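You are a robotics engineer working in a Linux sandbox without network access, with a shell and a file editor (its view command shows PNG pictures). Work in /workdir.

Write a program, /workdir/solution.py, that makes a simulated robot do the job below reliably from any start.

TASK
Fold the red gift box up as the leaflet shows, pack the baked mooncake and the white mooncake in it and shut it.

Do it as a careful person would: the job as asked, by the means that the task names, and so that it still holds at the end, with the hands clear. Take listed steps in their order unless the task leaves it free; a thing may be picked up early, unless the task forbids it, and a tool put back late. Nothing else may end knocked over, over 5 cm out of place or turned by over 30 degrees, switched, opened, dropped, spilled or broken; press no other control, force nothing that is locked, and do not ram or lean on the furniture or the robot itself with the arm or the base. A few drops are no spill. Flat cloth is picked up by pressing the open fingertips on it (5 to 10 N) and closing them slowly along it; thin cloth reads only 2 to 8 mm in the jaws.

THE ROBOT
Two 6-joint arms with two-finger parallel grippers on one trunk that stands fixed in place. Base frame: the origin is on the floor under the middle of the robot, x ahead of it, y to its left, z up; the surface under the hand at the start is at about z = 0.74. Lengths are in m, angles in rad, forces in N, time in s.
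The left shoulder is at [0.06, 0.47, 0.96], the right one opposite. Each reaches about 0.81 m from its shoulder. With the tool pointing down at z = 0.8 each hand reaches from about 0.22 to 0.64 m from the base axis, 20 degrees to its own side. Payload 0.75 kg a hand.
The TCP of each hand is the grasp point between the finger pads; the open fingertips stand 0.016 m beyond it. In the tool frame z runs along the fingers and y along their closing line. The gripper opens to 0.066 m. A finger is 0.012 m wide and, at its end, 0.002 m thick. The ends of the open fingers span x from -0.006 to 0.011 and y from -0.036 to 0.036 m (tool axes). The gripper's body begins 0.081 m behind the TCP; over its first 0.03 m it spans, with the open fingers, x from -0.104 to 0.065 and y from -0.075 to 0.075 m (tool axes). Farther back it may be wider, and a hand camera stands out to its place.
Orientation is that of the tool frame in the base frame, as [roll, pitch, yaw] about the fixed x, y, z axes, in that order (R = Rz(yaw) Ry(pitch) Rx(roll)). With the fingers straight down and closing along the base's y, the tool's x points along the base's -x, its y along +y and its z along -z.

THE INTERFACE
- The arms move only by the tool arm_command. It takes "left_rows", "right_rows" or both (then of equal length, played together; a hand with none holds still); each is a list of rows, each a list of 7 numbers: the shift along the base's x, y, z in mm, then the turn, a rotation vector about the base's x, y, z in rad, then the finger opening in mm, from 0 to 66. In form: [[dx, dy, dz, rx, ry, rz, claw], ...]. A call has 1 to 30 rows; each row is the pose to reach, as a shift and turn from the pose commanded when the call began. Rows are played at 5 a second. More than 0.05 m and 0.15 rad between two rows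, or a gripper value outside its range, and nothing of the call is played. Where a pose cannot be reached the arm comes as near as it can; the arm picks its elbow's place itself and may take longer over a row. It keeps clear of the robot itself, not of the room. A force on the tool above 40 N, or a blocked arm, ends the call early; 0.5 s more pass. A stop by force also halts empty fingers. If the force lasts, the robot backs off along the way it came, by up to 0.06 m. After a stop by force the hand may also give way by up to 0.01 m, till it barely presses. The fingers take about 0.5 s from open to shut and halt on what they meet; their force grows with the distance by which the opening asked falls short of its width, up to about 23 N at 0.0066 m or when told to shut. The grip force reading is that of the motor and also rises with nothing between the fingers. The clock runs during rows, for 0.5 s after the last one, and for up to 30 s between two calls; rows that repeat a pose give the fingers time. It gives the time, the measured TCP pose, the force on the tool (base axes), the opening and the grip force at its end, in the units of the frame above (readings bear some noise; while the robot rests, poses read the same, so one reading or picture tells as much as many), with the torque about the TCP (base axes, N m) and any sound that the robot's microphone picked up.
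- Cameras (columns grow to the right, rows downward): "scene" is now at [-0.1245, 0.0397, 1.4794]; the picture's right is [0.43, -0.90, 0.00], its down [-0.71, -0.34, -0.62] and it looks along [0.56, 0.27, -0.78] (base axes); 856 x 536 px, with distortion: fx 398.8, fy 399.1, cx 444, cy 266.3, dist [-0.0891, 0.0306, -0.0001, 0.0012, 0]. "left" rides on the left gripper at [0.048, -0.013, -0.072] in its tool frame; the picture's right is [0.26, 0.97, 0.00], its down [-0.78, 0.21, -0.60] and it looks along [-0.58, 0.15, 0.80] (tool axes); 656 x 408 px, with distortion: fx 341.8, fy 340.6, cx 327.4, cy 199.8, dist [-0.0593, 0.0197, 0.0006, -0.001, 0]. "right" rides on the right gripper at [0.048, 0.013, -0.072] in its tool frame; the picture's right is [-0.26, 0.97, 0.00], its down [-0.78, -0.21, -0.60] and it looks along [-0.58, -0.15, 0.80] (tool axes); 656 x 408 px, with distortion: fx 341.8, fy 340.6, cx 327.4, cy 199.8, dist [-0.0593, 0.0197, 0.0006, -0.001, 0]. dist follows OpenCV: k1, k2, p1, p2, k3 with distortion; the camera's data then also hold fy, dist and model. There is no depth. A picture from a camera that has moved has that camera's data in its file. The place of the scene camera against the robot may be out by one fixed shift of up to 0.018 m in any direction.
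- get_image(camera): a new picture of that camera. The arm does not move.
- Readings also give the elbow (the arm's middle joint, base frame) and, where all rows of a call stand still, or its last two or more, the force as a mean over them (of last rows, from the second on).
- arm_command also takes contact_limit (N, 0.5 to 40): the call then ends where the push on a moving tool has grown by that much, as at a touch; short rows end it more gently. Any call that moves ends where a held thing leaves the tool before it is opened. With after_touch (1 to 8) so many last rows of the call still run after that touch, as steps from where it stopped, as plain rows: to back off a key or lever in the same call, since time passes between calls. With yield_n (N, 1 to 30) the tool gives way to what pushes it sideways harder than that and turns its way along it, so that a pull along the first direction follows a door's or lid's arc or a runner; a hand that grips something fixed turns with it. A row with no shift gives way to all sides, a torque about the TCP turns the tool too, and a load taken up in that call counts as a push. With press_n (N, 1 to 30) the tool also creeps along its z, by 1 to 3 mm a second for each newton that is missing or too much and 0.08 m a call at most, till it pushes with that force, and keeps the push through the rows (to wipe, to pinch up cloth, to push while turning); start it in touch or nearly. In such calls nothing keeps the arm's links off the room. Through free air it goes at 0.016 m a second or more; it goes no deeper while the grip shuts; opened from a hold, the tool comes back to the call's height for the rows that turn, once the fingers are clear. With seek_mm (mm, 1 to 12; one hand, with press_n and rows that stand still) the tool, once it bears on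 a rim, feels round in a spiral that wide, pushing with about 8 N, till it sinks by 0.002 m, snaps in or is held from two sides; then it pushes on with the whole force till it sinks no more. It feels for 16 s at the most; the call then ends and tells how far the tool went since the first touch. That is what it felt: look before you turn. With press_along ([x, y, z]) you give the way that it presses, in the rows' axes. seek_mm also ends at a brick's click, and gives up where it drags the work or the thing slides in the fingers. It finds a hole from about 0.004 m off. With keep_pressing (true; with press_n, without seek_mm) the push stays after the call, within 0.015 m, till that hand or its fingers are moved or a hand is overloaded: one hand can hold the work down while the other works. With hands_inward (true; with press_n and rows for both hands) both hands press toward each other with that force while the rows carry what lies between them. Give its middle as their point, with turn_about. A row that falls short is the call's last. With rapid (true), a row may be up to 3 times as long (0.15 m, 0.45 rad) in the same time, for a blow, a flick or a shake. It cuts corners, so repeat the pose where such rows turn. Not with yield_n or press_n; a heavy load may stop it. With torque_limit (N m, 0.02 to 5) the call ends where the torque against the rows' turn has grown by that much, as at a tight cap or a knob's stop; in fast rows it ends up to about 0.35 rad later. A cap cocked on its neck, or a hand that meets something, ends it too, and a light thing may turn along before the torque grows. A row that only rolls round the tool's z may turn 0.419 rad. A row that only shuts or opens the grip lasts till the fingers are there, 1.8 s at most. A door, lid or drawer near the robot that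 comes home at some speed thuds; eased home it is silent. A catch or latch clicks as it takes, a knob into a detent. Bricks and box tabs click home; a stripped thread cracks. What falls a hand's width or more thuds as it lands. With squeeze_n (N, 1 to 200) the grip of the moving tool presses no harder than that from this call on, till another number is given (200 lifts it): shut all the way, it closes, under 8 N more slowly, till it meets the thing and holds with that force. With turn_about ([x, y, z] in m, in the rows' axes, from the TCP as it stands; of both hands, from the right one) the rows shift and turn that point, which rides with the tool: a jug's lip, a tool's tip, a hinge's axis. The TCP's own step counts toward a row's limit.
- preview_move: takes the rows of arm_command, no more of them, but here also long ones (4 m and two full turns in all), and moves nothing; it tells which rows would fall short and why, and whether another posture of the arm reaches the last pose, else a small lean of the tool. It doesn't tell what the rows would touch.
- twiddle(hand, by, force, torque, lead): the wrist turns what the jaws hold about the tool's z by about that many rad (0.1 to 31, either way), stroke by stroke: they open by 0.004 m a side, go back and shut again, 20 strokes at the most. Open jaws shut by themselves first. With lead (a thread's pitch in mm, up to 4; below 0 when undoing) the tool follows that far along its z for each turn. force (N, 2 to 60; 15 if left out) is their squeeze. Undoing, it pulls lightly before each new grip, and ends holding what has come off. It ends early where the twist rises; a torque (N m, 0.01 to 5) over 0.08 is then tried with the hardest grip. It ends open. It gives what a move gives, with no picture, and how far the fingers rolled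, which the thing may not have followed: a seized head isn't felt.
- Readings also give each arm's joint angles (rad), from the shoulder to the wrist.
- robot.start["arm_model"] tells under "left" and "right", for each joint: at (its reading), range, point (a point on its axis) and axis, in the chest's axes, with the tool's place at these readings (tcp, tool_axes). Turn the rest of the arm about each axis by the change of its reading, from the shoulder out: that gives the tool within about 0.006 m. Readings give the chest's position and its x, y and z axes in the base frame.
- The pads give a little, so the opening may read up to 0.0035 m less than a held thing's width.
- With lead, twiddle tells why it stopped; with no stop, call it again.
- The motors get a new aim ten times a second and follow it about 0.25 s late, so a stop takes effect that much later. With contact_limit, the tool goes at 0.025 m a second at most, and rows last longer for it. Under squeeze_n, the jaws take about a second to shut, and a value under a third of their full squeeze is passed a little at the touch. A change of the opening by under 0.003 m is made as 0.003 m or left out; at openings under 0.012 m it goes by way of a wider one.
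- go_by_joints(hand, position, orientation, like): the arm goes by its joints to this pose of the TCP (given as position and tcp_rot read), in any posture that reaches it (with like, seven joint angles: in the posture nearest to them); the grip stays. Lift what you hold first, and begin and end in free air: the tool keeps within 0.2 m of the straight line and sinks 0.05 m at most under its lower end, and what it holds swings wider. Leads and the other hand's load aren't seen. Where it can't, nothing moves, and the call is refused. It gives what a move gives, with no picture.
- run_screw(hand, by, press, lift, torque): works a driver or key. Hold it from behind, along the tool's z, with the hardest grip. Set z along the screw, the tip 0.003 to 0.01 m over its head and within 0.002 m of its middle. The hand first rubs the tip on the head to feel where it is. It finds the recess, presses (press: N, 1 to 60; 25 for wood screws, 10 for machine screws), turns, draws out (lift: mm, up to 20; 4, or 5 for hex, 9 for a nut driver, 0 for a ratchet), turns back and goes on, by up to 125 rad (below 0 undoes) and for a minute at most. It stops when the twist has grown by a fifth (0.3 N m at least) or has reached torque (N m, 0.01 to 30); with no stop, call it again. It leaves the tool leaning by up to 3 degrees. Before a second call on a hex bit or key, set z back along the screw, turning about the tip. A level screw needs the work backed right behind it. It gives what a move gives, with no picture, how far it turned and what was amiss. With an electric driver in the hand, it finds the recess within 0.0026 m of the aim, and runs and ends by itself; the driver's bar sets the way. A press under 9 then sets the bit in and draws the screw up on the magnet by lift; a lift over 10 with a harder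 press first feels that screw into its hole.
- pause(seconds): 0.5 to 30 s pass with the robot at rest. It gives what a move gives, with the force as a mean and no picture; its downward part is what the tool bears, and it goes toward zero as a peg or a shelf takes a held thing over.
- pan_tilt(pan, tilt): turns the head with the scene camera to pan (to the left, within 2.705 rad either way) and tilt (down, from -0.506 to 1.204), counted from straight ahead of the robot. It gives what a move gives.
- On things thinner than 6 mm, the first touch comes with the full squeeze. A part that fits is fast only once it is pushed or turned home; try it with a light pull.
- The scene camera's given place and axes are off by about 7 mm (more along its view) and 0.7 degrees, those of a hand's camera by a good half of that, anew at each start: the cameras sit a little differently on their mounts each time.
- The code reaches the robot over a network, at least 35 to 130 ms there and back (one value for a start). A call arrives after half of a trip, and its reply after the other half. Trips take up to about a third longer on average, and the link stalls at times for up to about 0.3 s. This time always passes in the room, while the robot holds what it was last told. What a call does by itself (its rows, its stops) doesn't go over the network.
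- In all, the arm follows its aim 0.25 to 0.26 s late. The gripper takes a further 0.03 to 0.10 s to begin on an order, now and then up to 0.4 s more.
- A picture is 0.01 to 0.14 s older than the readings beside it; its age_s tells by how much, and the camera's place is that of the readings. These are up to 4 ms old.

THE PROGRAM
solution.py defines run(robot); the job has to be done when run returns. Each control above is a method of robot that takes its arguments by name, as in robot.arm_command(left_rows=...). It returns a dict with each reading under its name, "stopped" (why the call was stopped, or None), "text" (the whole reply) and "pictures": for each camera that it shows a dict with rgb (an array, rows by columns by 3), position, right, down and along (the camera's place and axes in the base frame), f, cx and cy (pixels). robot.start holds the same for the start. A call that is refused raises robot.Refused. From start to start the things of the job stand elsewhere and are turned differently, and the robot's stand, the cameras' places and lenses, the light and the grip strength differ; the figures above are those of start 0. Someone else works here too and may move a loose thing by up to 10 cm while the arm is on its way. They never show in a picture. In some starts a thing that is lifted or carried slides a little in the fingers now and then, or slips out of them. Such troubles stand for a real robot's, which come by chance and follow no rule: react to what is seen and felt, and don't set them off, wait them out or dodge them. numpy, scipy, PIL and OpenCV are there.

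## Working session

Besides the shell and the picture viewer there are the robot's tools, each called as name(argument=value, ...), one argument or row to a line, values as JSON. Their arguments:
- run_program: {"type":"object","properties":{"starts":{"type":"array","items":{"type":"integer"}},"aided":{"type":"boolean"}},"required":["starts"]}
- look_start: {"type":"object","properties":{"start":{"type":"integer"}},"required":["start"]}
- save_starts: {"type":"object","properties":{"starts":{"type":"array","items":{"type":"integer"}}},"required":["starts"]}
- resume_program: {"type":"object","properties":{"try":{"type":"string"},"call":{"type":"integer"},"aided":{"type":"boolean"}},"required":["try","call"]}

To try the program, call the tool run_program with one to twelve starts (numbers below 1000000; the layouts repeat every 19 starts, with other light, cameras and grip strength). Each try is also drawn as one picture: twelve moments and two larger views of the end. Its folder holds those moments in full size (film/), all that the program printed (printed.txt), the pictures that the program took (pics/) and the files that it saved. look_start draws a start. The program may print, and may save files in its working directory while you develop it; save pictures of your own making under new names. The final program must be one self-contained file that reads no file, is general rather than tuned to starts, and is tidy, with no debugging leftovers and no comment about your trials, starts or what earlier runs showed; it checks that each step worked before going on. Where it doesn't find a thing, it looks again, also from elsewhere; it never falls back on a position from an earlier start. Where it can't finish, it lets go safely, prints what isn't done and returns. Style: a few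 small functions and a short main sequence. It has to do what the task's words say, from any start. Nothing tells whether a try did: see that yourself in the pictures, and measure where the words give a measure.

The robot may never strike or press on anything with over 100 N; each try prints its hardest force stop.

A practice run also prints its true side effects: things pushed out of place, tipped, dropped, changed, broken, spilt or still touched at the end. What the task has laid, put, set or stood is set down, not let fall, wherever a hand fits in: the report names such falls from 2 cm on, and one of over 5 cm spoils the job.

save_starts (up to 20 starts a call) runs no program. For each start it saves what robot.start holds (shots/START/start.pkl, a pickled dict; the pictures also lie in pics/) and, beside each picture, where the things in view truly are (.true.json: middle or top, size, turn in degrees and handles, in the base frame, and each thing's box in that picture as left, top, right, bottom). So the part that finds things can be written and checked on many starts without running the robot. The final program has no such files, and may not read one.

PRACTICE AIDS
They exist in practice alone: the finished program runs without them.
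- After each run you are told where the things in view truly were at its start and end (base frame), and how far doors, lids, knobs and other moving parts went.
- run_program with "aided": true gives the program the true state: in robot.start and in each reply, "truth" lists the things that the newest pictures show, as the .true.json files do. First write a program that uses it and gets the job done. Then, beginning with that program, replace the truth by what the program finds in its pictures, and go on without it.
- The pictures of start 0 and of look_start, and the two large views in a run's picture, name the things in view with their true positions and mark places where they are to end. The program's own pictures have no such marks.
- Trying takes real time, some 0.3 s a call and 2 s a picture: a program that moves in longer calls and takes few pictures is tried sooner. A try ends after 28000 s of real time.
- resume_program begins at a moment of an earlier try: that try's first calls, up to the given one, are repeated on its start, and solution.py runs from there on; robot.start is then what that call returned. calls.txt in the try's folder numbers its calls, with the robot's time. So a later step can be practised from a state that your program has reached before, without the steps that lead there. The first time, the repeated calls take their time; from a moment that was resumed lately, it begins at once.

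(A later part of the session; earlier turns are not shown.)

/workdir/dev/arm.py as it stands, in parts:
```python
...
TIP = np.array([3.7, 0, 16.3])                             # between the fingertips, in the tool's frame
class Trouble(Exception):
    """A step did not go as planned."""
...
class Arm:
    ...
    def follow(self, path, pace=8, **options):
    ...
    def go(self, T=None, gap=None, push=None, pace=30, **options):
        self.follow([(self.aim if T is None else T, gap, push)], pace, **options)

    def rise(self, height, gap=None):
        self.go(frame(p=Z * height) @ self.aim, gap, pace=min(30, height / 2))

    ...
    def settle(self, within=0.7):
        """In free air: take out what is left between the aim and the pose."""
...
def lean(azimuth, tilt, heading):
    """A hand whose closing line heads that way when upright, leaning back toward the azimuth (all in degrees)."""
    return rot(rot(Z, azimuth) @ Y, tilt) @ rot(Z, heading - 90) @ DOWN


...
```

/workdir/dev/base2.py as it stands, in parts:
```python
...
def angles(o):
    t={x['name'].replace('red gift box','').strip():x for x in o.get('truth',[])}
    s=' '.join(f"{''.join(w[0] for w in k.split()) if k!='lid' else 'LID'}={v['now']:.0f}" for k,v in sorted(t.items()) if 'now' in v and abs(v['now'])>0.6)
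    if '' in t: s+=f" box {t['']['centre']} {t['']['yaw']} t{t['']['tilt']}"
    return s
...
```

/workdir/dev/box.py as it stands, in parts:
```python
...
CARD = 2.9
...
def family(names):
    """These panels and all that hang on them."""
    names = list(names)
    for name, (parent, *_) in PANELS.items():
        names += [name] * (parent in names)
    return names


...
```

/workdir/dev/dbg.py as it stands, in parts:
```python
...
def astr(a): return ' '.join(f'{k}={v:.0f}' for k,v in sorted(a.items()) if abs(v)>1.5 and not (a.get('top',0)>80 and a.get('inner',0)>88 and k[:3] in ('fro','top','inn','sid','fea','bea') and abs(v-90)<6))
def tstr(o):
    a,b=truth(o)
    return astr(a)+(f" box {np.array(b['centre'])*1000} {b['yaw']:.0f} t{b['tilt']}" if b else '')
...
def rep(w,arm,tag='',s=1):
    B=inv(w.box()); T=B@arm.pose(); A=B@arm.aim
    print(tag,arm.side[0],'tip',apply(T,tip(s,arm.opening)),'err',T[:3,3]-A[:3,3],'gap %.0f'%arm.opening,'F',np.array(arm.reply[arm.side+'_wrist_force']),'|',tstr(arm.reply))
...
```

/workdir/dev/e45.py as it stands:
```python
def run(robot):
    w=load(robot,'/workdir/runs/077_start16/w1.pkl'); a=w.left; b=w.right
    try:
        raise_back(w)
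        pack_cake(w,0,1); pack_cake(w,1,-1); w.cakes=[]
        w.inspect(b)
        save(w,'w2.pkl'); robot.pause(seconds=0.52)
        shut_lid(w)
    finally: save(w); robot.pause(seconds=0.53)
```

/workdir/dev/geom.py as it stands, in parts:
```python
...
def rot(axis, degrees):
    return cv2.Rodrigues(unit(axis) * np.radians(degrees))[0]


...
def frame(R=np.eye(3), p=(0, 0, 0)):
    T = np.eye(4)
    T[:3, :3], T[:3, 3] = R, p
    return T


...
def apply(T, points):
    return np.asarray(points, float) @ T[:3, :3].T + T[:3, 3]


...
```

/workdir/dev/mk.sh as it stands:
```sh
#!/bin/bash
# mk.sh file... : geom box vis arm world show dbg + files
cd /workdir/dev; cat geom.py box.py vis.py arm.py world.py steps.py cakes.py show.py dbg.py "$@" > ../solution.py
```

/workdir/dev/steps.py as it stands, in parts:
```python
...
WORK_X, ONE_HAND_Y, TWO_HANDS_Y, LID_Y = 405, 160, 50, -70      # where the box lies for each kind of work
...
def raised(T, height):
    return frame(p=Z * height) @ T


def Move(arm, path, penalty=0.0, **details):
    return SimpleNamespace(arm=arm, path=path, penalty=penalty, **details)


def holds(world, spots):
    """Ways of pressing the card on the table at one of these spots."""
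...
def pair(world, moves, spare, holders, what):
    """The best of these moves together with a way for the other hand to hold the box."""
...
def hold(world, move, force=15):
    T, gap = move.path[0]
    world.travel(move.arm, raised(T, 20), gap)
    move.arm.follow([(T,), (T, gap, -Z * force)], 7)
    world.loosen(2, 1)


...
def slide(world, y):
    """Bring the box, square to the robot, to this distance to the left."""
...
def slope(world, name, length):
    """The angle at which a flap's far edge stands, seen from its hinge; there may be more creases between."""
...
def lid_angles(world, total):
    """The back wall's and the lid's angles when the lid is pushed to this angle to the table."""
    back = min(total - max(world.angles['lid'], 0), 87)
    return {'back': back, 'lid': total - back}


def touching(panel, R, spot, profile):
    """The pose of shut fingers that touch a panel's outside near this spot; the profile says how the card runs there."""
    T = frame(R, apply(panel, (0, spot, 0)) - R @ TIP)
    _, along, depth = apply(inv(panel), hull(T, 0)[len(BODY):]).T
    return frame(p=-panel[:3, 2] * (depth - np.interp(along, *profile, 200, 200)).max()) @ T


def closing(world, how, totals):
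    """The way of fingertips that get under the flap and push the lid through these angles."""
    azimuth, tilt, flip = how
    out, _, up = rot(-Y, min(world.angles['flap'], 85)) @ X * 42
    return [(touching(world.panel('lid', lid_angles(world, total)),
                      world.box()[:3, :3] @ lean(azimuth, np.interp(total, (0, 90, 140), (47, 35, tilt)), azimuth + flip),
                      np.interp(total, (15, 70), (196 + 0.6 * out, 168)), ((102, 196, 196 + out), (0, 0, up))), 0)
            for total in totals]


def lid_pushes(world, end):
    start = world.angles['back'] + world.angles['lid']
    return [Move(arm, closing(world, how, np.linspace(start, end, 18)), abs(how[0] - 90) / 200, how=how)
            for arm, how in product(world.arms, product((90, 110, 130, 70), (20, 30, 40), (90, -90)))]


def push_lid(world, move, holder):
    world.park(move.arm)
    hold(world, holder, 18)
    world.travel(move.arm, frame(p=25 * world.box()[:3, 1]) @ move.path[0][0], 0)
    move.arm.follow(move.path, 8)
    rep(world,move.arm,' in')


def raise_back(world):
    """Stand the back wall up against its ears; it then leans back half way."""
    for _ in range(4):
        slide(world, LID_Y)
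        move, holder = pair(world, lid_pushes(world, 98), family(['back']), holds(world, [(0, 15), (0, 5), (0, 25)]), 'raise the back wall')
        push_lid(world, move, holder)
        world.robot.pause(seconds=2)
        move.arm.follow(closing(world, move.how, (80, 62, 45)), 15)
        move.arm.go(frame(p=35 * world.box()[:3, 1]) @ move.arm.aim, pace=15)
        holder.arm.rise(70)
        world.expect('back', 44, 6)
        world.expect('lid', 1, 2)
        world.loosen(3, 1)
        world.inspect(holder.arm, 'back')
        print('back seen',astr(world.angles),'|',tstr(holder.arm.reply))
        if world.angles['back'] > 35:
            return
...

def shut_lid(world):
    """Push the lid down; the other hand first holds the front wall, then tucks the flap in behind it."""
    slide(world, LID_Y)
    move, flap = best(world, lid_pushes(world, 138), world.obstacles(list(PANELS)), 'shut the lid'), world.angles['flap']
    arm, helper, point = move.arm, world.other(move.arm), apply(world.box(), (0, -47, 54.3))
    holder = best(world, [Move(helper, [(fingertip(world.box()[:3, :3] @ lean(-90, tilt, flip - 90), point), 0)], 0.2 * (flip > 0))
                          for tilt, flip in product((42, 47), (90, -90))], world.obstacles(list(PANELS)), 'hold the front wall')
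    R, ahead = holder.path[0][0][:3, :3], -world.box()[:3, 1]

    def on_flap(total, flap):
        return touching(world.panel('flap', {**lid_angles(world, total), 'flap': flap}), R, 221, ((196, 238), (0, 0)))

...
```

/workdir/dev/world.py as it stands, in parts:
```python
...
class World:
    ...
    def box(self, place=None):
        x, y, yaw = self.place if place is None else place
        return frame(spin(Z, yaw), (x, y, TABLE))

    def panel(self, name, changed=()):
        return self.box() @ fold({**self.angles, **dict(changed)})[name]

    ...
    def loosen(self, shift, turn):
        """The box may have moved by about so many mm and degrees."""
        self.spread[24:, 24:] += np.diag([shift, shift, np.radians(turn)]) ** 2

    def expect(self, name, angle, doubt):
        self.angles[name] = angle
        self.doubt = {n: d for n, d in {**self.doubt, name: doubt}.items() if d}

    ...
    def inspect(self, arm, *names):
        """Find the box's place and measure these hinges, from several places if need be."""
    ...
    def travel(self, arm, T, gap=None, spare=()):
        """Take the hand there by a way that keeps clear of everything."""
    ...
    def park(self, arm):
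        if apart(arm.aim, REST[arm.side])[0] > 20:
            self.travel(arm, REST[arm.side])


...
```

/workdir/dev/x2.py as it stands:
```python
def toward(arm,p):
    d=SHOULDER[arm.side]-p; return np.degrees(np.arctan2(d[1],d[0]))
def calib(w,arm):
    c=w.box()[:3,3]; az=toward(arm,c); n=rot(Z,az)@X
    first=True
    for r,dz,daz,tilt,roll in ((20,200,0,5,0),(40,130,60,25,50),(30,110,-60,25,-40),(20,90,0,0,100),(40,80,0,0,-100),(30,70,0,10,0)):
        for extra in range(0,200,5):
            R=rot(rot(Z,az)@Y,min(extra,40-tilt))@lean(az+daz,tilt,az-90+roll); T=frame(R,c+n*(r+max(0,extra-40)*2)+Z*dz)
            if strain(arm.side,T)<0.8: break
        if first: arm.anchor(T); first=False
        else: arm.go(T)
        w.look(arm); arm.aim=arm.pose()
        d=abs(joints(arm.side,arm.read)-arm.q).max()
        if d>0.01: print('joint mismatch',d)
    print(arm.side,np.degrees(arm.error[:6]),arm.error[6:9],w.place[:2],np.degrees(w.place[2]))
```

resume_program(
  try="077_start16",
  call=663,
  aided=true,
)

```text
start 16: the program crashed; ended at 1124 s after 21 calls; force stops 0; side effects: none; picture: runs/078_start16/film.png
truly, at the start (base frame, m): red gift box middle [0.441, 0.205, 0.741], turned -12.0 degrees; baked mooncake middle [0.414, -0.09, 0.755], turned -27.0 degrees; red gift box inside top [0.441, 0.207, 0.743], turned -12.0 degrees; white mooncake middle [0.461, -0.22, 0.755], turned -89.0 degrees; red gift box left front ear middle [0.32, 0.152, 0.741], turned to -0.0 degrees (shut 90.0, open 0.0); red gift box left side middle [0.336, 0.228, 0.741], turned to -0.0 degrees (shut 90.0, open 0.0); red gift box front wall middle [0.425, 0.13, 0.741], turned to -0.0 degrees (shut 90.0, open 0.0); red gift box wall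 top middle [0.419, 0.102, 0.741], turned to -0.0 degrees (shut 90.0, open 0.0); red gift box inner wall middle [0.413, 0.074, 0.741], turned to -0.0 degrees (shut 90.0, open 0.0); red gift box left back ear middle [0.353, 0.303, 0.741], turned to 0.0 degrees (shut 90.0, open 0.0); red gift box back wall middle [0.457, 0.281, 0.741], turned to -0.0 degrees (shut 90.0, open 0.0); red gift box left lid wing middle [0.381, 0.373, 0.741], turned to 0.0 degrees (shut 90.0, open 0.0); red gift box right front ear middle [0.529, 0.107, 0.741], turned to -0.0 degrees (shut 90.0, open 0.0); red gift box right side middle [0.546, 0.183, 0.741], turned to -0.0 degrees (shut 90.0, open 0.0); red gift box lid middle [0.473, 0.351, 0.741], turned to -0.0 degrees (shut 90.0, open 0.0); red gift box right back ear middle [0.562, 0.258, 0.741], turned to 0.0 degrees (shut 90.0, open 0.0)
truly, at the end (base frame, m): red gift box middle [0.408, -0.072, 0.741], turned 8.0 degrees; baked mooncake middle [0.537, -0.177, 0.755], turned -27.0 degrees; red gift box inside top [0.408, -0.071, 0.743], turned 8.0 degrees; white mooncake middle [0.461, -0.22, 0.755], turned -89.0 degrees; red gift box lid flap middle [0.385, 0.085, 0.839], turned to 51.0 degrees (shut 90.0, open 0.0); red gift box lid middle [0.389, 0.059, 0.783], turned to 43.2 degrees (shut 90.0, open 0.0); red gift box right back ear middle [0.453, -0.018, 0.766], turned to 92.1 degrees (shut 90.0, open 0.0); red gift box wall top middle [0.415, -0.12, 0.793], turned to 86.3 degrees (shut 90.0, open 0.0); red gift box left back ear middle [0.349, -0.031, 0.767], turned to 89.1 degrees (shut 90.0, open 0.0); red gift box inner wall middle [0.414, -0.116, 0.768], turned to 92.9 degrees (shut 90.0, open 0.0); red gift box back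 wall middle [0.397, 0.004, 0.744], turned to 6.4 degrees (shut 90.0, open 0.0); red gift box right side middle [0.488, -0.061, 0.767], turned to 91.1 degrees (shut 90.0, open 0.0); red gift box front wall middle [0.415, -0.124, 0.767], turned to 89.5 degrees (shut 90.0, open 0.0); red gift box left side middle [0.327, -0.084, 0.767], turned to 90.7 degrees (shut 90.0, open 0.0); red gift box right lid wing middle [0.464, 0.058, 0.796], turned to 99.2 degrees (shut 90.0, open 0.0); red gift box left lid wing middle [0.316, 0.037, 0.796], turned to 95.6 degrees (shut 90.0, open 0.0)
truly, parts that move: red gift box left front ear turns from 90 (shut) to 0 (open) degrees: -0 at the start, -0 to 89.6 on the way, 89.6 at the end; red gift box left side turns from 90 (shut) to 0 (open) degrees: -0 at the start, -0 to 90.7 on the way, 90.7 at the end; red gift box front wall turns from 90 (shut) to 0 (open) degrees: -0 at the start, -0 to 89.5 on the way, 89.5 at the end; red gift box wall top turns from 90 (shut) to 0 (open) degrees: -0 at the start, -0 to 86.3 on the way, 86.3 at the end; red gift box inner wall turns from 90 (shut) to 0 (open) degrees: -0 at the start, -0 to 92.9 on the way, 92.9 at the end; red gift box left back ear turns from 90 (shut) to 0 (open) degrees: 0 at the start, 0 to 89.2 on the way, 89.1 at the end; red gift box back wall turns from 90 (shut) to 0 (open) degrees: -0 at the start, -0.1 to 24.2 on the way, 6.4 at the end; red gift box left lid wing turns from 90 (shut) to 0 (open) degrees: 0 at the start, 0 to 167.3 on the way, 95.6 at the end
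  plan raise the back wall | l cost 0.54 tilt 47 az 98 cam 98 | r cost 0.39 tilt 15 az -80 cam 100
 in l tip [  2.6  51.6 119.6] err [2.5 1.4 1.7] gap 0 F [-4.5  6.9  1.8] | back=24 flap=51 lid=83 wing+=99 wing-=96 box [409. -70. 741.] 8 t0
look 1 r n 213 share 0.57 step [ 2.9 -1.  -2.2] [ 0.2 -0.2  0.5] back=25 flap=52 wing+=97 wing-=97
look 2 r n 305 share 0.61 step [-3.3 -1.7 -2.5] [-0.1 -0.2  0.2] back=23 flap=52 wing+=98 wing-=97
look 3 r n 380 share 0.63 step [0.6 2.1 0.3] [-0.1 -0.1  0.3] back=10 flap=52 lid=2 wing+=97 wing-=97
look 4 r n 187 share 0.59 step [-0.4 -2.9 -3.2] [ 0.1 -0.2  0.3] back=26 flap=52 wing+=97 wing-=97
Traceback (most recent call last):
  File "solution.py", line 1411, in run
    raise_back(w)
    ~~~~~~~~~~^^^
  File "solution.py", line 1219, in raise_back
    world.inspect(holder.arm, 'back')
    ~~~~~~~~~~~~~^^^^^^^^^^^^^^^^^^^^
  File "solution.py", line 675, in inspect
    raise Trouble(f"cannot make out the box's {' and '.join(names) or 'place'}")
<run_path>.Trouble: cannot make out the box's back
```

```bash
cd /workdir/dev; python3 - <<'E'
s=open('steps.py').read()
i=s.index("def closing("); j=s.index("def shut_lid(")
s=s[:i]+'''def closing(world, how, totals):
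    """The way of fingertips that push the lid through these angles, at its outside or at the root of its flap."""
    spot, azimuth, tilt, flip = how
    return [(touching(world.panel('lid', lid_angles(world, total)),
                      world.box()[:3, :3] @ lean(azimuth, np.interp(total, (0, 90, 140), (47, 35, tilt)), azimuth + flip),
                      spot, ((102, 196, 214), (0, 0, 38))), 0) for total in totals]


def lid_pushes(world, spot, end):
    totals = np.linspace(world.angles['back'] + world.angles['lid'], end, 16)
    return [Move(arm, closing(world, how, totals), abs(how[1] - 90) / 200, how=how)
            for arm, how in product(world.arms, product([spot], (90, 110, 130, 70), (20, 30, 40), (90, -90)))]


def push_lid(world, move, holder):
    world.park(move.arm)
    hold(world, holder, 18)
    world.travel(move.arm, frame(p=40 * world.box()[:3, 1]) @ move.path[0][0], 0)
    move.arm.go(frame(p=12 * world.box()[:3, 1]) @ move.path[0][0], pace=15)
    move.arm.settle()
    move.arm.follow(move.path, 8)
    rep(world,move.arm,' in')


def raise_back(world):
    """Lift the lid a little by its flap, then get under it and stand the back wall up; it leans back half way."""
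    for _ in range(6):
        if world.angles['back'] > 35:
            return
        slide(world, LID_Y)
        spot, end, rest = (204, 38, 11) if slope(world, 'back', 145) < 7 else (190, 98, 44)
        move, holder = pair(world, lid_pushes(world, spot, end), family(['back']), holds(world, [(0, 15), (0, 5), (0, 25)]),
                            'raise the back wall')
        push_lid(world, move, holder)
        move.arm.follow(closing(world, move.how, np.linspace(end, rest, 4)), 15)
        move.arm.go(frame(p=45 * world.box()[:3, 1]) @ move.arm.aim, pace=15)
        holder.arm.rise(70)
        world.expect('back', rest, 6)
        world.expect('lid', 1, 4)
        world.loosen(3, 1)
        world.inspect(holder.arm, 'back', 'lid')
        print('back seen',astr(world.angles),'|',tstr(holder.arm.reply))
    raise Trouble('the back wall does not stay up')


'''+s[j:]
s=s.replace("lid_pushes(world, 138)","lid_pushes(world, 168, 138)")
open('steps.py','w').write(s)
E
./mk.sh x2.py e45.py; cd ..; python3 dev/fake.py | cut -c1-150 | head -18
```

```text
  plan raise the back wall | l cost 0.52 tilt 47 az 98 cam 98 | r cost 0.38 tilt 15 az -80 cam 100
 in l tip [  0.3 161.9 108.7] err [ 0.2 -4.3  6.5] gap 0 F [0.  1.  0.2] | 
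back seen back=11 flap=52 wing+=97 wing-=97 | 
  plan raise the back wall | l cost 0.44 tilt 45 az 98 cam 98 | r cost 0.41 tilt 15 az -80 cam 100
 in l tip [ -1.6  43.7 136. ] err [-1.6 -3.4 -3.7] gap 0 F [0.  1.  0.2] | 
back seen back=44 flap=52 wing+=97 wing-=97 | 
  plan pack a cake | r cost 0.48 tilt 8 az -122 cam -122
grip 0.0 0.0
grip 0.0 0.0
  plan pack a cake | r cost 0.56 tilt 8 az 138 cam -42
grip 0.0 0.0
grip 0.0 0.0
  plan shut the lid | l cost 0.49 tilt 41 az 98 cam 98
  plan hold the front wall | r cost 0.04 tilt 42 az -82 cam -82
 in l tip [-2.   3.6 93.4] err [-2.  -3.2 -4. ] gap 0 F [0.  1.  0.2] | 
 alone l tip [-2.   3.6 93.4] err [-2.  -3.2 -4. ] gap 0 F [0.  1.  0.2] | 
 142 52 l tip [-2.5  2.  86.6] err [-2.4 -1.8 -7.2] gap 0 F [0.  1.  0.2] | 
        r tip [ -1.5 -47.1  99.3] err [-1.3 -2.5 -7.7] gap 0 F [ 0.1 -0.1 -0.1] | 
```

resume_program(
  try="077_start16",
  call=663,
  aided=true,
)

```text
start 16: the program crashed; ended at 1315 s after 85 calls; force stops 0; side effects: none; picture: runs/079_start16/film.png
truly, at the start (base frame, m): red gift box middle [0.441, 0.205, 0.741], turned -12.0 degrees; baked mooncake middle [0.414, -0.09, 0.755], turned -27.0 degrees; red gift box inside top [0.441, 0.207, 0.743], turned -12.0 degrees; white mooncake middle [0.461, -0.22, 0.755], turned -89.0 degrees; red gift box left front ear middle [0.32, 0.152, 0.741], turned to -0.0 degrees (shut 90.0, open 0.0); red gift box left side middle [0.336, 0.228, 0.741], turned to -0.0 degrees (shut 90.0, open 0.0); red gift box front wall middle [0.425, 0.13, 0.741], turned to -0.0 degrees (shut 90.0, open 0.0); red gift box wall top middle [0.419, 0.102, 0.741], turned to -0.0 degrees (shut 90.0, open 0.0); red gift box inner wall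 middle [0.413, 0.074, 0.741], turned to -0.0 degrees (shut 90.0, open 0.0); red gift box left back ear middle [0.353, 0.303, 0.741], turned to 0.0 degrees (shut 90.0, open 0.0); red gift box back wall middle [0.457, 0.281, 0.741], turned to -0.0 degrees (shut 90.0, open 0.0); red gift box left lid wing middle [0.381, 0.373, 0.741], turned to 0.0 degrees (shut 90.0, open 0.0); red gift box right front ear middle [0.529, 0.107, 0.741], turned to -0.0 degrees (shut 90.0, open 0.0); red gift box right side middle [0.546, 0.183, 0.741], turned to -0.0 degrees (shut 90.0, open 0.0); red gift box lid middle [0.473, 0.351, 0.741], turned to -0.0 degrees (shut 90.0, open 0.0); red gift box right back ear middle [0.562, 0.258, 0.741], turned to 0.0 degrees (shut 90.0, open 0.0)
truly, at the end (base frame, m): red gift box middle [0.4, -0.082, 0.741], turned 8.0 degrees; baked mooncake middle [0.537, -0.177, 0.755], turned -27.0 degrees; red gift box inside top [0.4, -0.08, 0.743], turned 8.0 degrees; white mooncake middle [0.461, -0.22, 0.755], turned -89.0 degrees; red gift box lid flap middle [0.371, 0.127, 0.756], turned to 43.2 degrees (shut 90.0, open 0.0); red gift box right back ear middle [0.446, -0.028, 0.766], turned to 92.0 degrees (shut 90.0, open 0.0); red gift box lid middle [0.38, 0.066, 0.742], turned to -0.1 degrees (shut 90.0, open 0.0); red gift box wall top middle [0.407, -0.13, 0.793], turned to 86.3 degrees (shut 90.0, open 0.0); red gift box right lid wing middle [0.453, 0.079, 0.759], turned to 99.1 degrees (shut 90.0, open 0.0); red gift box left back ear middle [0.341, -0.041, 0.767], turned to 89.0 degrees (shut 90.0, open 0.0); red gift box right side middle [0.48, -0.07, 0.767], turned to 91.1 degrees (shut 90.0, open 0.0); red gift box left lid wing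 middle [0.305, 0.058, 0.759], turned to 95.5 degrees (shut 90.0, open 0.0); red gift box inner wall middle [0.406, -0.126, 0.768], turned to 92.9 degrees (shut 90.0, open 0.0); red gift box back wall middle [0.39, -0.005, 0.742], turned to 0.1 degrees (shut 90.0, open 0.0); red gift box front wall middle [0.407, -0.133, 0.767], turned to 89.5 degrees (shut 90.0, open 0.0); red gift box left side middle [0.32, -0.093, 0.767], turned to 90.6 degrees (shut 90.0, open 0.0)
truly, parts that move: red gift box left front ear turns from 90 (shut) to 0 (open) degrees: -0 at the start, -0 to -0 on the way, -0 at the end; red gift box left side turns from 90 (shut) to 0 (open) degrees: -0 at the start, -0 to 90.7 on the way, 90.6 at the end; red gift box front wall turns from 90 (shut) to 0 (open) degrees: -0 at the start, -0 to 89.5 on the way, 89.5 at the end; red gift box wall top turns from 90 (shut) to 0 (open) degrees: -0 at the start, -0 to 86.3 on the way, 86.3 at the end; red gift box inner wall turns from 90 (shut) to 0 (open) degrees: -0 at the start, -0 to 92.9 on the way, 92.9 at the end; red gift box left back ear turns from 90 (shut) to 0 (open) degrees: 0 at the start, 0 to 89.1 on the way, 89 at the end; red gift box back wall turns from 90 (shut) to 0 (open) degrees: -0 at the start, -0 to 0.5 on the way, 0.1 at the end; red gift box left lid wing turns from 90 (shut) to 0 (open) degrees: 0 at the start, 0 to 95.6 on the way, 95.5 at the end
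  plan raise the back wall | l cost 0.52 tilt 47 az 98 cam 98 | r cost 0.38 tilt 15 az -80 cam 100
 in l tip [  0.1 166.7 101.4] err [ 0.1  0.3 -0.7] gap 0 F [ 0.3  0.5 -3.4] | flap=51 wing+=99 wing-=96 box [409. -70. 741.] 8 t0
back seen flap=52 wing+=97 wing-=94 | flap=41 wing+=99 wing-=96 box [407. -72. 741.] 8 t0
  plan raise the back wall | l cost 0.50 tilt 47 az 98 cam 98 | r cost 0.37 tilt 15 az -80 cam 100
 in l tip [ -0.4 166.  102.6] err [-0.5 -0.4  0.5] gap 0 F [-0.4 -0.5 -4. ] | flap=51 wing+=99 wing-=96 box [407. -72. 741.] 8 t0
back seen flap=52 wing+=97 wing-=94 | flap=44 wing+=99 wing-=96 box [405. -74. 742.] 8 t0
  plan raise the back wall | l cost 0.50 tilt 47 az 97 cam 97 | r cost 0.36 tilt 15 az -80 cam 100
 in l tip [ -0.2 165.5 101.8] err [-0.2 -0.9 -0.3] gap 0 F [ 0.2  1.4 -3.8] | flap=51 wing+=99 wing-=96 box [405. -74. 741.] 8 t0
back seen flap=52 wing+=97 wing-=94 | flap=43 wing+=99 wing-=96 box [404. -76. 742.] 8 t0
  plan raise the back wall | l cost 0.50 tilt 47 az 97 cam 97 | r cost 0.35 tilt 15 az -80 cam 100
 in l tip [  0.1 166.3 101.2] err [ 0.1 -0.  -0.9] gap 0 F [-1.   0.6 -3.5] | flap=51 wing+=99 wing-=96 box [404. -76. 741.] 8 t0
back seen flap=52 wing+=97 wing-=94 | flap=44 wing+=99 wing-=96 box [403. -78. 741.] 8 t0
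  plan raise the back wall | l cost 0.50 tilt 47 az 97 cam 97 | r cost 0.34 tilt 15 az -80 cam 100
 in l tip [ -0.4 166.2 101.1] err [-0.4 -0.2 -1. ] gap 0 F [-0.3  1.1 -4.3] | flap=51 wing+=99 wing-=96 box [403. -78. 741.] 8 t0
back seen flap=52 wing+=97 wing-=94 | flap=44 wing+=99 wing-=96 box [401. -80. 742.] 8 t0
  plan raise the back wall | l cost 0.50 tilt 47 az 97 cam 97 | r cost 0.33 tilt 15 az -80 cam 100
 in l tip [ -0.3 165.9 102. ] err [-0.2 -0.4 -0.1] gap 0 F [-0.7  1.1 -3.7] | flap=51 wing+=99 wing-=96 box [401. -80. 741.] 8 t0
back seen flap=52 wing+=97 wing-=93 | flap=43 wing+=99 wing-=96 box [400. -82. 741.] 8 t0
Traceback (most recent call last):
  File "solution.py", line 1412, in run
    raise_back(w)
    ~~~~~~~~~~^^^
  File "solution.py", line 1224, in raise_back
    raise Trouble('the back wall does not stay up')
<run_path>.Trouble: the back wall does not stay up
```

```bash
cd /workdir/dev; python3 - <<'E'
s=open('steps.py').read()
i=s.index("def raise_back("); j=s.index("def shut_lid(")
s=s[:i]+'''def lift_lid(world, holders):
    """Take the flat lid by a wing and lift it so far that a finger gets under it afterwards."""
    moves = []
    for arm, (s, wing), flip, tilt in product(world.arms, ((1, 'wing+'), (-1, 'wing-')), (0, 180), (0, 15, -15)):
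        R = world.panel(wing)[:3, :3] @ rot(Z, tilt) @ rot(Y, -90 * s) @ rot(Z, 90 + flip)
        points = [apply(world.panel(wing, {'back': angle}), (103 * s, 153, CARD / 2)) for angle in range(0, 49, 8)]
        moves.append(Move(arm, [(frame(R, point - R @ TIP), 24) for point in points], abs(tilt) / 100))
    move, holder = pair(world, moves, family(['back']), holders, 'lift the lid')
    arm, path = move.arm, [T for T, _ in move.path]
    world.park(arm)
    hold(world, holder, 15)
    world.travel(arm, raised(path[0], 45), 24)
    arm.go(path[0], pace=10)
    arm.follow([(path[0], 0)] * 3, 20, squeeze_n=8)
    arm.follow([(T,) for T in path[1:]], 8)
    print('   lifted',arm.opening,tstr(arm.reply))
    arm.follow([(path[4],), (path[2],), (path[2], 24), (path[2],), (raised(path[2], 60),)], 12, squeeze_n=200)
    world.expect('back', 14, 6)
    return holder.arm


def stand_back(world, holders):
    """Push the lid at its far end until the back wall stands against its ears."""
    move, holder = pair(world, lid_pushes(world, 188, 98), family(['back']), holders, 'raise the back wall')
    push_lid(world, move, holder)
    move.arm.follow(closing(world, move.how, (80, 62, 44)), 15)
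    move.arm.go(frame(p=55 * world.box()[:3, 1]) @ move.arm.aim, pace=15)
    world.expect('back', 44, 6)
    return holder.arm


def raise_back(world):
    for _ in range(6):
        if world.angles['back'] > 35:
            return
        slide(world, LID_Y)
        arm = (lift_lid if slope(world, 'back', 145) < 8 else stand_back)(world, holds(world, [(0, 15), (0, 5), (0, 25)]))
        arm.rise(70)
        world.expect('lid', 1, 4)
        world.loosen(3, 1)
        world.inspect(arm, 'back', 'lid')
        print('back seen',astr(world.angles),'|',tstr(arm.reply))
    raise Trouble('the back wall does not stay up')


'''+s[j:]
s=s.replace('''    """The way of fingertips that push the lid through these angles, at its outside or at the root of its flap."""''','''    """The way of fingertips that push the lid through these angles from behind."""''')
s=s.replace("spot, ((102, 196, 214), (0, 0, 38))), 0)","spot, ((102, 196), (0, 0))), 0)")
open('steps.py','w').write(s)
E
./mk.sh x2.py e45.py; cd ..; python3 dev/fake.py | cut -c1-150 | head -8
```

```text
  plan lift the lid | l cost 0.12 tilt 16 az 74 cam 100 | r cost 0.38 tilt 15 az -80 cam 100
   lifted 0.0 
back seen back=14 flap=52 wing+=97 wing-=97 | 
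  plan raise the back wall | l cost 0.45 tilt 45 az 98 cam 98 | r cost 0.41 tilt 15 az -80 cam 100
 in l tip [ -1.6  44.  134. ] err [-1.5 -3.3 -3.7] gap 0 F [0.  1.  0.2] | 
back seen back=44 flap=52 wing+=97 wing-=97 | 
  plan pack a cake | r cost 0.48 tilt 8 az -122 cam -122
grip 0.0 0.0
```

resume_program(
  try="077_start16",
  call=663,
  aided=true,
)

```text
start 16: the program ran to its end; ended at 1277 s after 96 calls; force stops 0; side effects: none; picture: runs/080_start16/film.png
truly, at the start (base frame, m): red gift box middle [0.441, 0.205, 0.741], turned -12.0 degrees; baked mooncake middle [0.414, -0.09, 0.755], turned -27.0 degrees; red gift box inside top [0.441, 0.207, 0.743], turned -12.0 degrees; white mooncake middle [0.461, -0.22, 0.755], turned -89.0 degrees; red gift box left front ear middle [0.32, 0.152, 0.741], turned to -0.0 degrees (shut 90.0, open 0.0); red gift box left side middle [0.336, 0.228, 0.741], turned to -0.0 degrees (shut 90.0, open 0.0); red gift box front wall middle [0.425, 0.13, 0.741], turned to -0.0 degrees (shut 90.0, open 0.0); red gift box wall top middle [0.419, 0.102, 0.741], turned to -0.0 degrees (shut 90.0, open 0.0); red gift box inner wall middle [0.413, 0.074, 0.741], turned to -0.0 degrees (shut 90.0, open 0.0); red gift box left back ear middle [0.353, 0.303, 0.741], turned to 0.0 degrees (shut 90.0, open 0.0); red gift box back wall middle [0.457, 0.281, 0.741], turned to -0.0 degrees (shut 90.0, open 0.0); red gift box left lid wing middle [0.381, 0.373, 0.741], turned to 0.0 degrees (shut 90.0, open 0.0); red gift box right front ear middle [0.529, 0.107, 0.741], turned to -0.0 degrees (shut 90.0, open 0.0); red gift box right side middle [0.546, 0.183, 0.741], turned to -0.0 degrees (shut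 90.0, open 0.0); red gift box lid middle [0.473, 0.351, 0.741], turned to -0.0 degrees (shut 90.0, open 0.0); red gift box right back ear middle [0.562, 0.258, 0.741], turned to 0.0 degrees (shut 90.0, open 0.0)
truly, at the end (base frame, m): red gift box middle [0.405, -0.071, 0.741], turned 9.0 degrees; baked mooncake middle [0.434, -0.064, 0.758], turned -25.0 degrees; red gift box inside top [0.405, -0.069, 0.743], turned 9.0 degrees; white mooncake middle [0.374, -0.074, 0.758], turned -88.0 degrees; red gift box wall top middle [0.413, -0.119, 0.793], turned to 86.3 degrees (shut 90.0, open 0.0); red gift box front wall middle [0.413, -0.122, 0.767], turned to 89.5 degrees (shut 90.0, open 0.0); red gift box inner wall middle [0.412, -0.115, 0.768], turned to 92.9 degrees (shut 90.0, open 0.0); red gift box lid flap middle [0.396, -0.019, 0.887], turned to 40.6 degrees (shut 90.0, open 0.0); red gift box lid middle [0.392, 0.004, 0.827], turned to 47.7 degrees (shut 90.0, open 0.0); red gift box right lid wing middle [0.469, -0.001, 0.827], turned to 98.9 degrees (shut 90.0, open 0.0); red gift box left side middle [0.325, -0.084, 0.767], turned to 90.4 degrees (shut 90.0, open 0.0); red gift box right side middle [0.485, -0.057, 0.767], turned to 91.1 degrees (shut 90.0, open 0.0); red gift box left lid wing middle [0.321, -0.025, 0.827], turned to 95.2 degrees (shut 90.0, open 0.0); red gift box left back ear middle [0.345, -0.031, 0.767], turned to 88.8 degrees (shut 90.0, open 0.0); red gift box right back ear middle [0.449, -0.015, 0.766], turned to 89.9 degrees (shut 90.0, open 0.0); red gift box back wall middle [0.394, -0.004, 0.762], turned to 51.3 degrees (shut 90.0, open 0.0)
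truly, parts that move: red gift box left front ear turns from 90 (shut) to 0 (open) degrees: -0 at the start, -0 to 90 on the way, 89.6 at the end; red gift box left side turns from 90 (shut) to 0 (open) degrees: -0 at the start, -0 to 90.7 on the way, 90.4 at the end; red gift box front wall turns from 90 (shut) to 0 (open) degrees: -0 at the start, -0 to 89.9 on the way, 89.5 at the end; red gift box wall top turns from 90 (shut) to 0 (open) degrees: -0 at the start, -0 to 86.3 on the way, 86.3 at the end; red gift box inner wall turns from 90 (shut) to 0 (open) degrees: -0 at the start, -0 to 92.9 on the way, 92.9 at the end; red gift box left back ear turns from 90 (shut) to 0 (open) degrees: 0 at the start, 0 to 90.1 on the way, 88.8 at the end; red gift box back wall turns from 90 (shut) to 0 (open) degrees: -0 at the start, -0 to 90.5 on the way, 51.3 at the end; red gift box left lid wing turns from 90 (shut) to 0 (open) degrees: 0 at the start, 0 to 95.9 on the way, 95.2 at the end
9 t2
 142 50 l tip [ 1.   3.9 93.2] err [ 1.   0.2 -0.7] gap 0 F [-5.1  7.1  1.3] | back=90 flap=68 lid=45 wing+=99 wing-=96 box [405. -82. 741.] 9 t0
        r tip [  1.  -43.5 111.2] err [1.1 1.1 3.4] gap 0 F [1.3 0.4 3.1] | back=90 flap=68 lid=45 wing+=99 wing-=96 box [405. -82. 741.] 9 t0
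 146 75 l tip [-0.1  2.2 89.2] err [-0.   1.  -1.4] gap 0 F [-4.6  5.9  1.4] | back=88 flap=78 lid=56 wing+=99 wing-=96 box [405. -79. 741.] 9 t0
        r tip [  2.  -44.   91.4] err [ 2.  -0.9  2.6] gap 0 F [-2.1 -2.7  3.2] | back=88 flap=78 lid=56 wing+=99 wing-=96 box [405. -79. 741.] 9 t0
 147 90 l tip [-0.6  0.8 89.2] err [-0.5  0.2 -0.5] gap 0 F [-5.3  7.1  1.9] | back=83 flap=75 lid=64 wing+=99 wing-=96 box [406. -77. 741.] 9 t0
        r tip [  2.2 -41.   86.3] err [ 2.2 -1.2  3.1] gap 0 F [-4.8 -4.3  2.9] | back=83 flap=75 lid=64 wing+=99 wing-=96 box [406. -77. 741.] 9 t0
 148 101 l tip [ 0.6 -0.1 88.2] err [ 0.6 -0.  -0.7] gap 0 F [-5.2  6.6  1.7] | back=84 flap=73 lid=66 wing+=99 wing-=96 box [405. -73. 741.] 9 t0
        r tip [  3.9 -39.3  82.5] err [ 3.8 -2.2  3.2] gap 0 F [-3.6 -4.7  4.2] | back=84 flap=73 lid=66 wing+=99 wing-=96 box [405. -73. 741.] 9 t0
 154 102 l tip [ 0.2 -2.8 82.9] err [ 0.2  0.5 -0.5] gap 0 F [-4.9  6.3  2. ] | back=85 flap=70 lid=71 wing+=99 wing-=95 box [405. -70. 741.] 9 t0
        r tip [  3.6 -41.2  73.3] err [ 3.5 -1.7  3.8] gap 0 F [ 2.1 -0.1  3.2] | back=85 flap=70 lid=71 wing+=99 wing-=95 box [405. -70. 741.] 9 t0
 160 99 l tip [ 0.  -5.1 77.2] err [ 0.1  1.  -0.5] gap 0 F [-4.2  6.9  2.6] | back=86 flap=67 lid=76 wing+=99 wing-=95 box [405. -69. 741.] 9 t0
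        r tip [  3.9 -44.   63.6] err [ 3.8 -1.7  3.5] gap 0 F [ 0.9 -0.6  3.4] | back=86 flap=67 lid=76 wing+=99 wing-=95 box [405. -69. 741.] 9 t0
 alone l tip [ 0.  -5.1 77.2] err [ 0.1  1.  -0.5] gap 0 F [-4.2  6.9  2.6] | back=86 flap=67 lid=76 wing+=99 wing-=95 box [405. -69. 741.] 9 t0
 down l tip [  0.9 -13.7  62.2] err [ 1.  -2.3  8.2] gap 0 F [-4.6  6.6  9.4] | back=90 flap=30 lid=85 wing+=99 wing-=95 box [405. -70. 741.] 9 t0
 F10 l tip [  1.2 -14.5  61.3] err [ 1.2 -3.   7.3] gap 0 F [-3.   4.1 12.3] | back=90 flap=22 lid=86 wing+=99 wing-=95 box [406. -71. 741.] 9 t0
off lid=47.7 flap=40.6 wing+=98.9 wing-=95.2 bear+=89.9 bear-=88.8 front=89.5 tab [-44.08, 0.96]
off lid=47.7 flap=40.6 wing+=98.9 wing-=95.2 bear+=89.9 bear-=88.8 front=89.5 tab [-44.08, 0.96]
off lid=47.7 flap=40.6 wing+=98.9 wing-=95.2 bear+=89.9 bear-=88.8 front=89.5 tab [-44.08, 0.96]
```

```bash
cd /workdir; head -22 runs/080_start16/printed.txt | cut -c1-200; grep -n pause runs/080_start16/calls.txt | tail -6
```

```text
  plan lift the lid | l cost 0.12 tilt 16 az 74 cam 100 | r cost 0.38 tilt 15 az -80 cam 100
   lifted 3.1 back=41 flap=51 lid=3 wing+=99 wing-=94 box [409. -70. 741.] 8 t0
back seen back=12 flap=53 wing+=98 wing-=97 | back=14 flap=51 wing+=99 wing-=96 box [408. -71. 741.] 8 t0
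  plan raise the back wall | l cost 0.44 tilt 45 az 98 cam 98 | r cost 0.41 tilt 15 az -81 cam 99
 in l tip [  2.2  47.7 138.9] err [2.2 0.3 1.2] gap 0 F [-4.8  7.1  1.1] | back=88 flap=51 lid=10 wing+=99 wing-=96 box [409. -71. 741.] 8 t0
look 2 r n 461 share 0.79 step [-2.9 -0.  -2.1] [-0.  0. -0.] back=37 flap=51 wing+=96 wing-=98
back seen back=37 flap=51 wing+=96 wing-=98 | back=37 flap=51 wing+=99 wing-=96 box [408. -73. 741.] 8 t0
  plan pack a cake | r cost 0.48 tilt 8 az -122 cam -122
grip 52.0 2.6
grip 52.3 3.3
  plan pack a cake | r cost 0.56 tilt 8 az 138 cam -42
grip 52.0 3.8
grip 52.0 3.6
look 11 r n 246 share 0.63 step [ 0.7 -1.  -0.9] [ 0.1 -0.  -0.2] back=36 flap=51 wing+=98 wing-=99
look 12 r n 413 share 0.67 step [ 0.  -1.6 -1. ] [ 0.1  0.1 -0.4] back=36 flap=51 wing+=97 wing-=98
  plan shut the lid | l cost 0.50 tilt 42 az 98 cam -82
  plan hold the front wall | r cost 0.02 tilt 42 az -82 cam -82
 in l tip [  5.3   8.5 100. ] err [5.2 1.8 2.6] gap 0 F [-3.9  8.   3.1] | back=90 flap=51 lid=41 wing+=99 wing-=96 box [404. -75. 743.] 9 t2
 alone l tip [  5.3   8.5 100. ] err [5.2 1.8 2.6] gap 0 F [-3.9  8.   3.1] | back=90 flap=51 lid=41 wing+=99 wing-=96 box [404. -75. 743.] 9 t2
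 142 50 l tip [ 1.   3.9 93.2] err [ 1.   0.2 -0.7] gap 0 F [-5.1  7.1  1.3] | back=90 flap=68 lid=45 wing+=99 wing-=96 box [405. -82. 741.] 9 t0
        r tip [  1.  -43.5 111.2] err [1.1 1.1 3.4] gap 0 F [1.3 0.4 3.1] | back=90 flap=68 lid=45 wing+=99 wing-=96 box [405. -82. 741.] 9 t0
 146 75 l tip [-0.1  2.2 89.2] err [-0.   1.  -1.4] gap 0 F [-4.6  5.9  1.4] | back=88 flap=78 lid=56 wing+=99 wing-=96 box [405. -79. 741.] 9 t0
663:663 1063.0 s pause
734:734 1192.1 s pause
756:756 1239.5 s pause
757:757 1245.1 s pause
758:758 1275.7 s pause
759:759 1276.8 s pause
```

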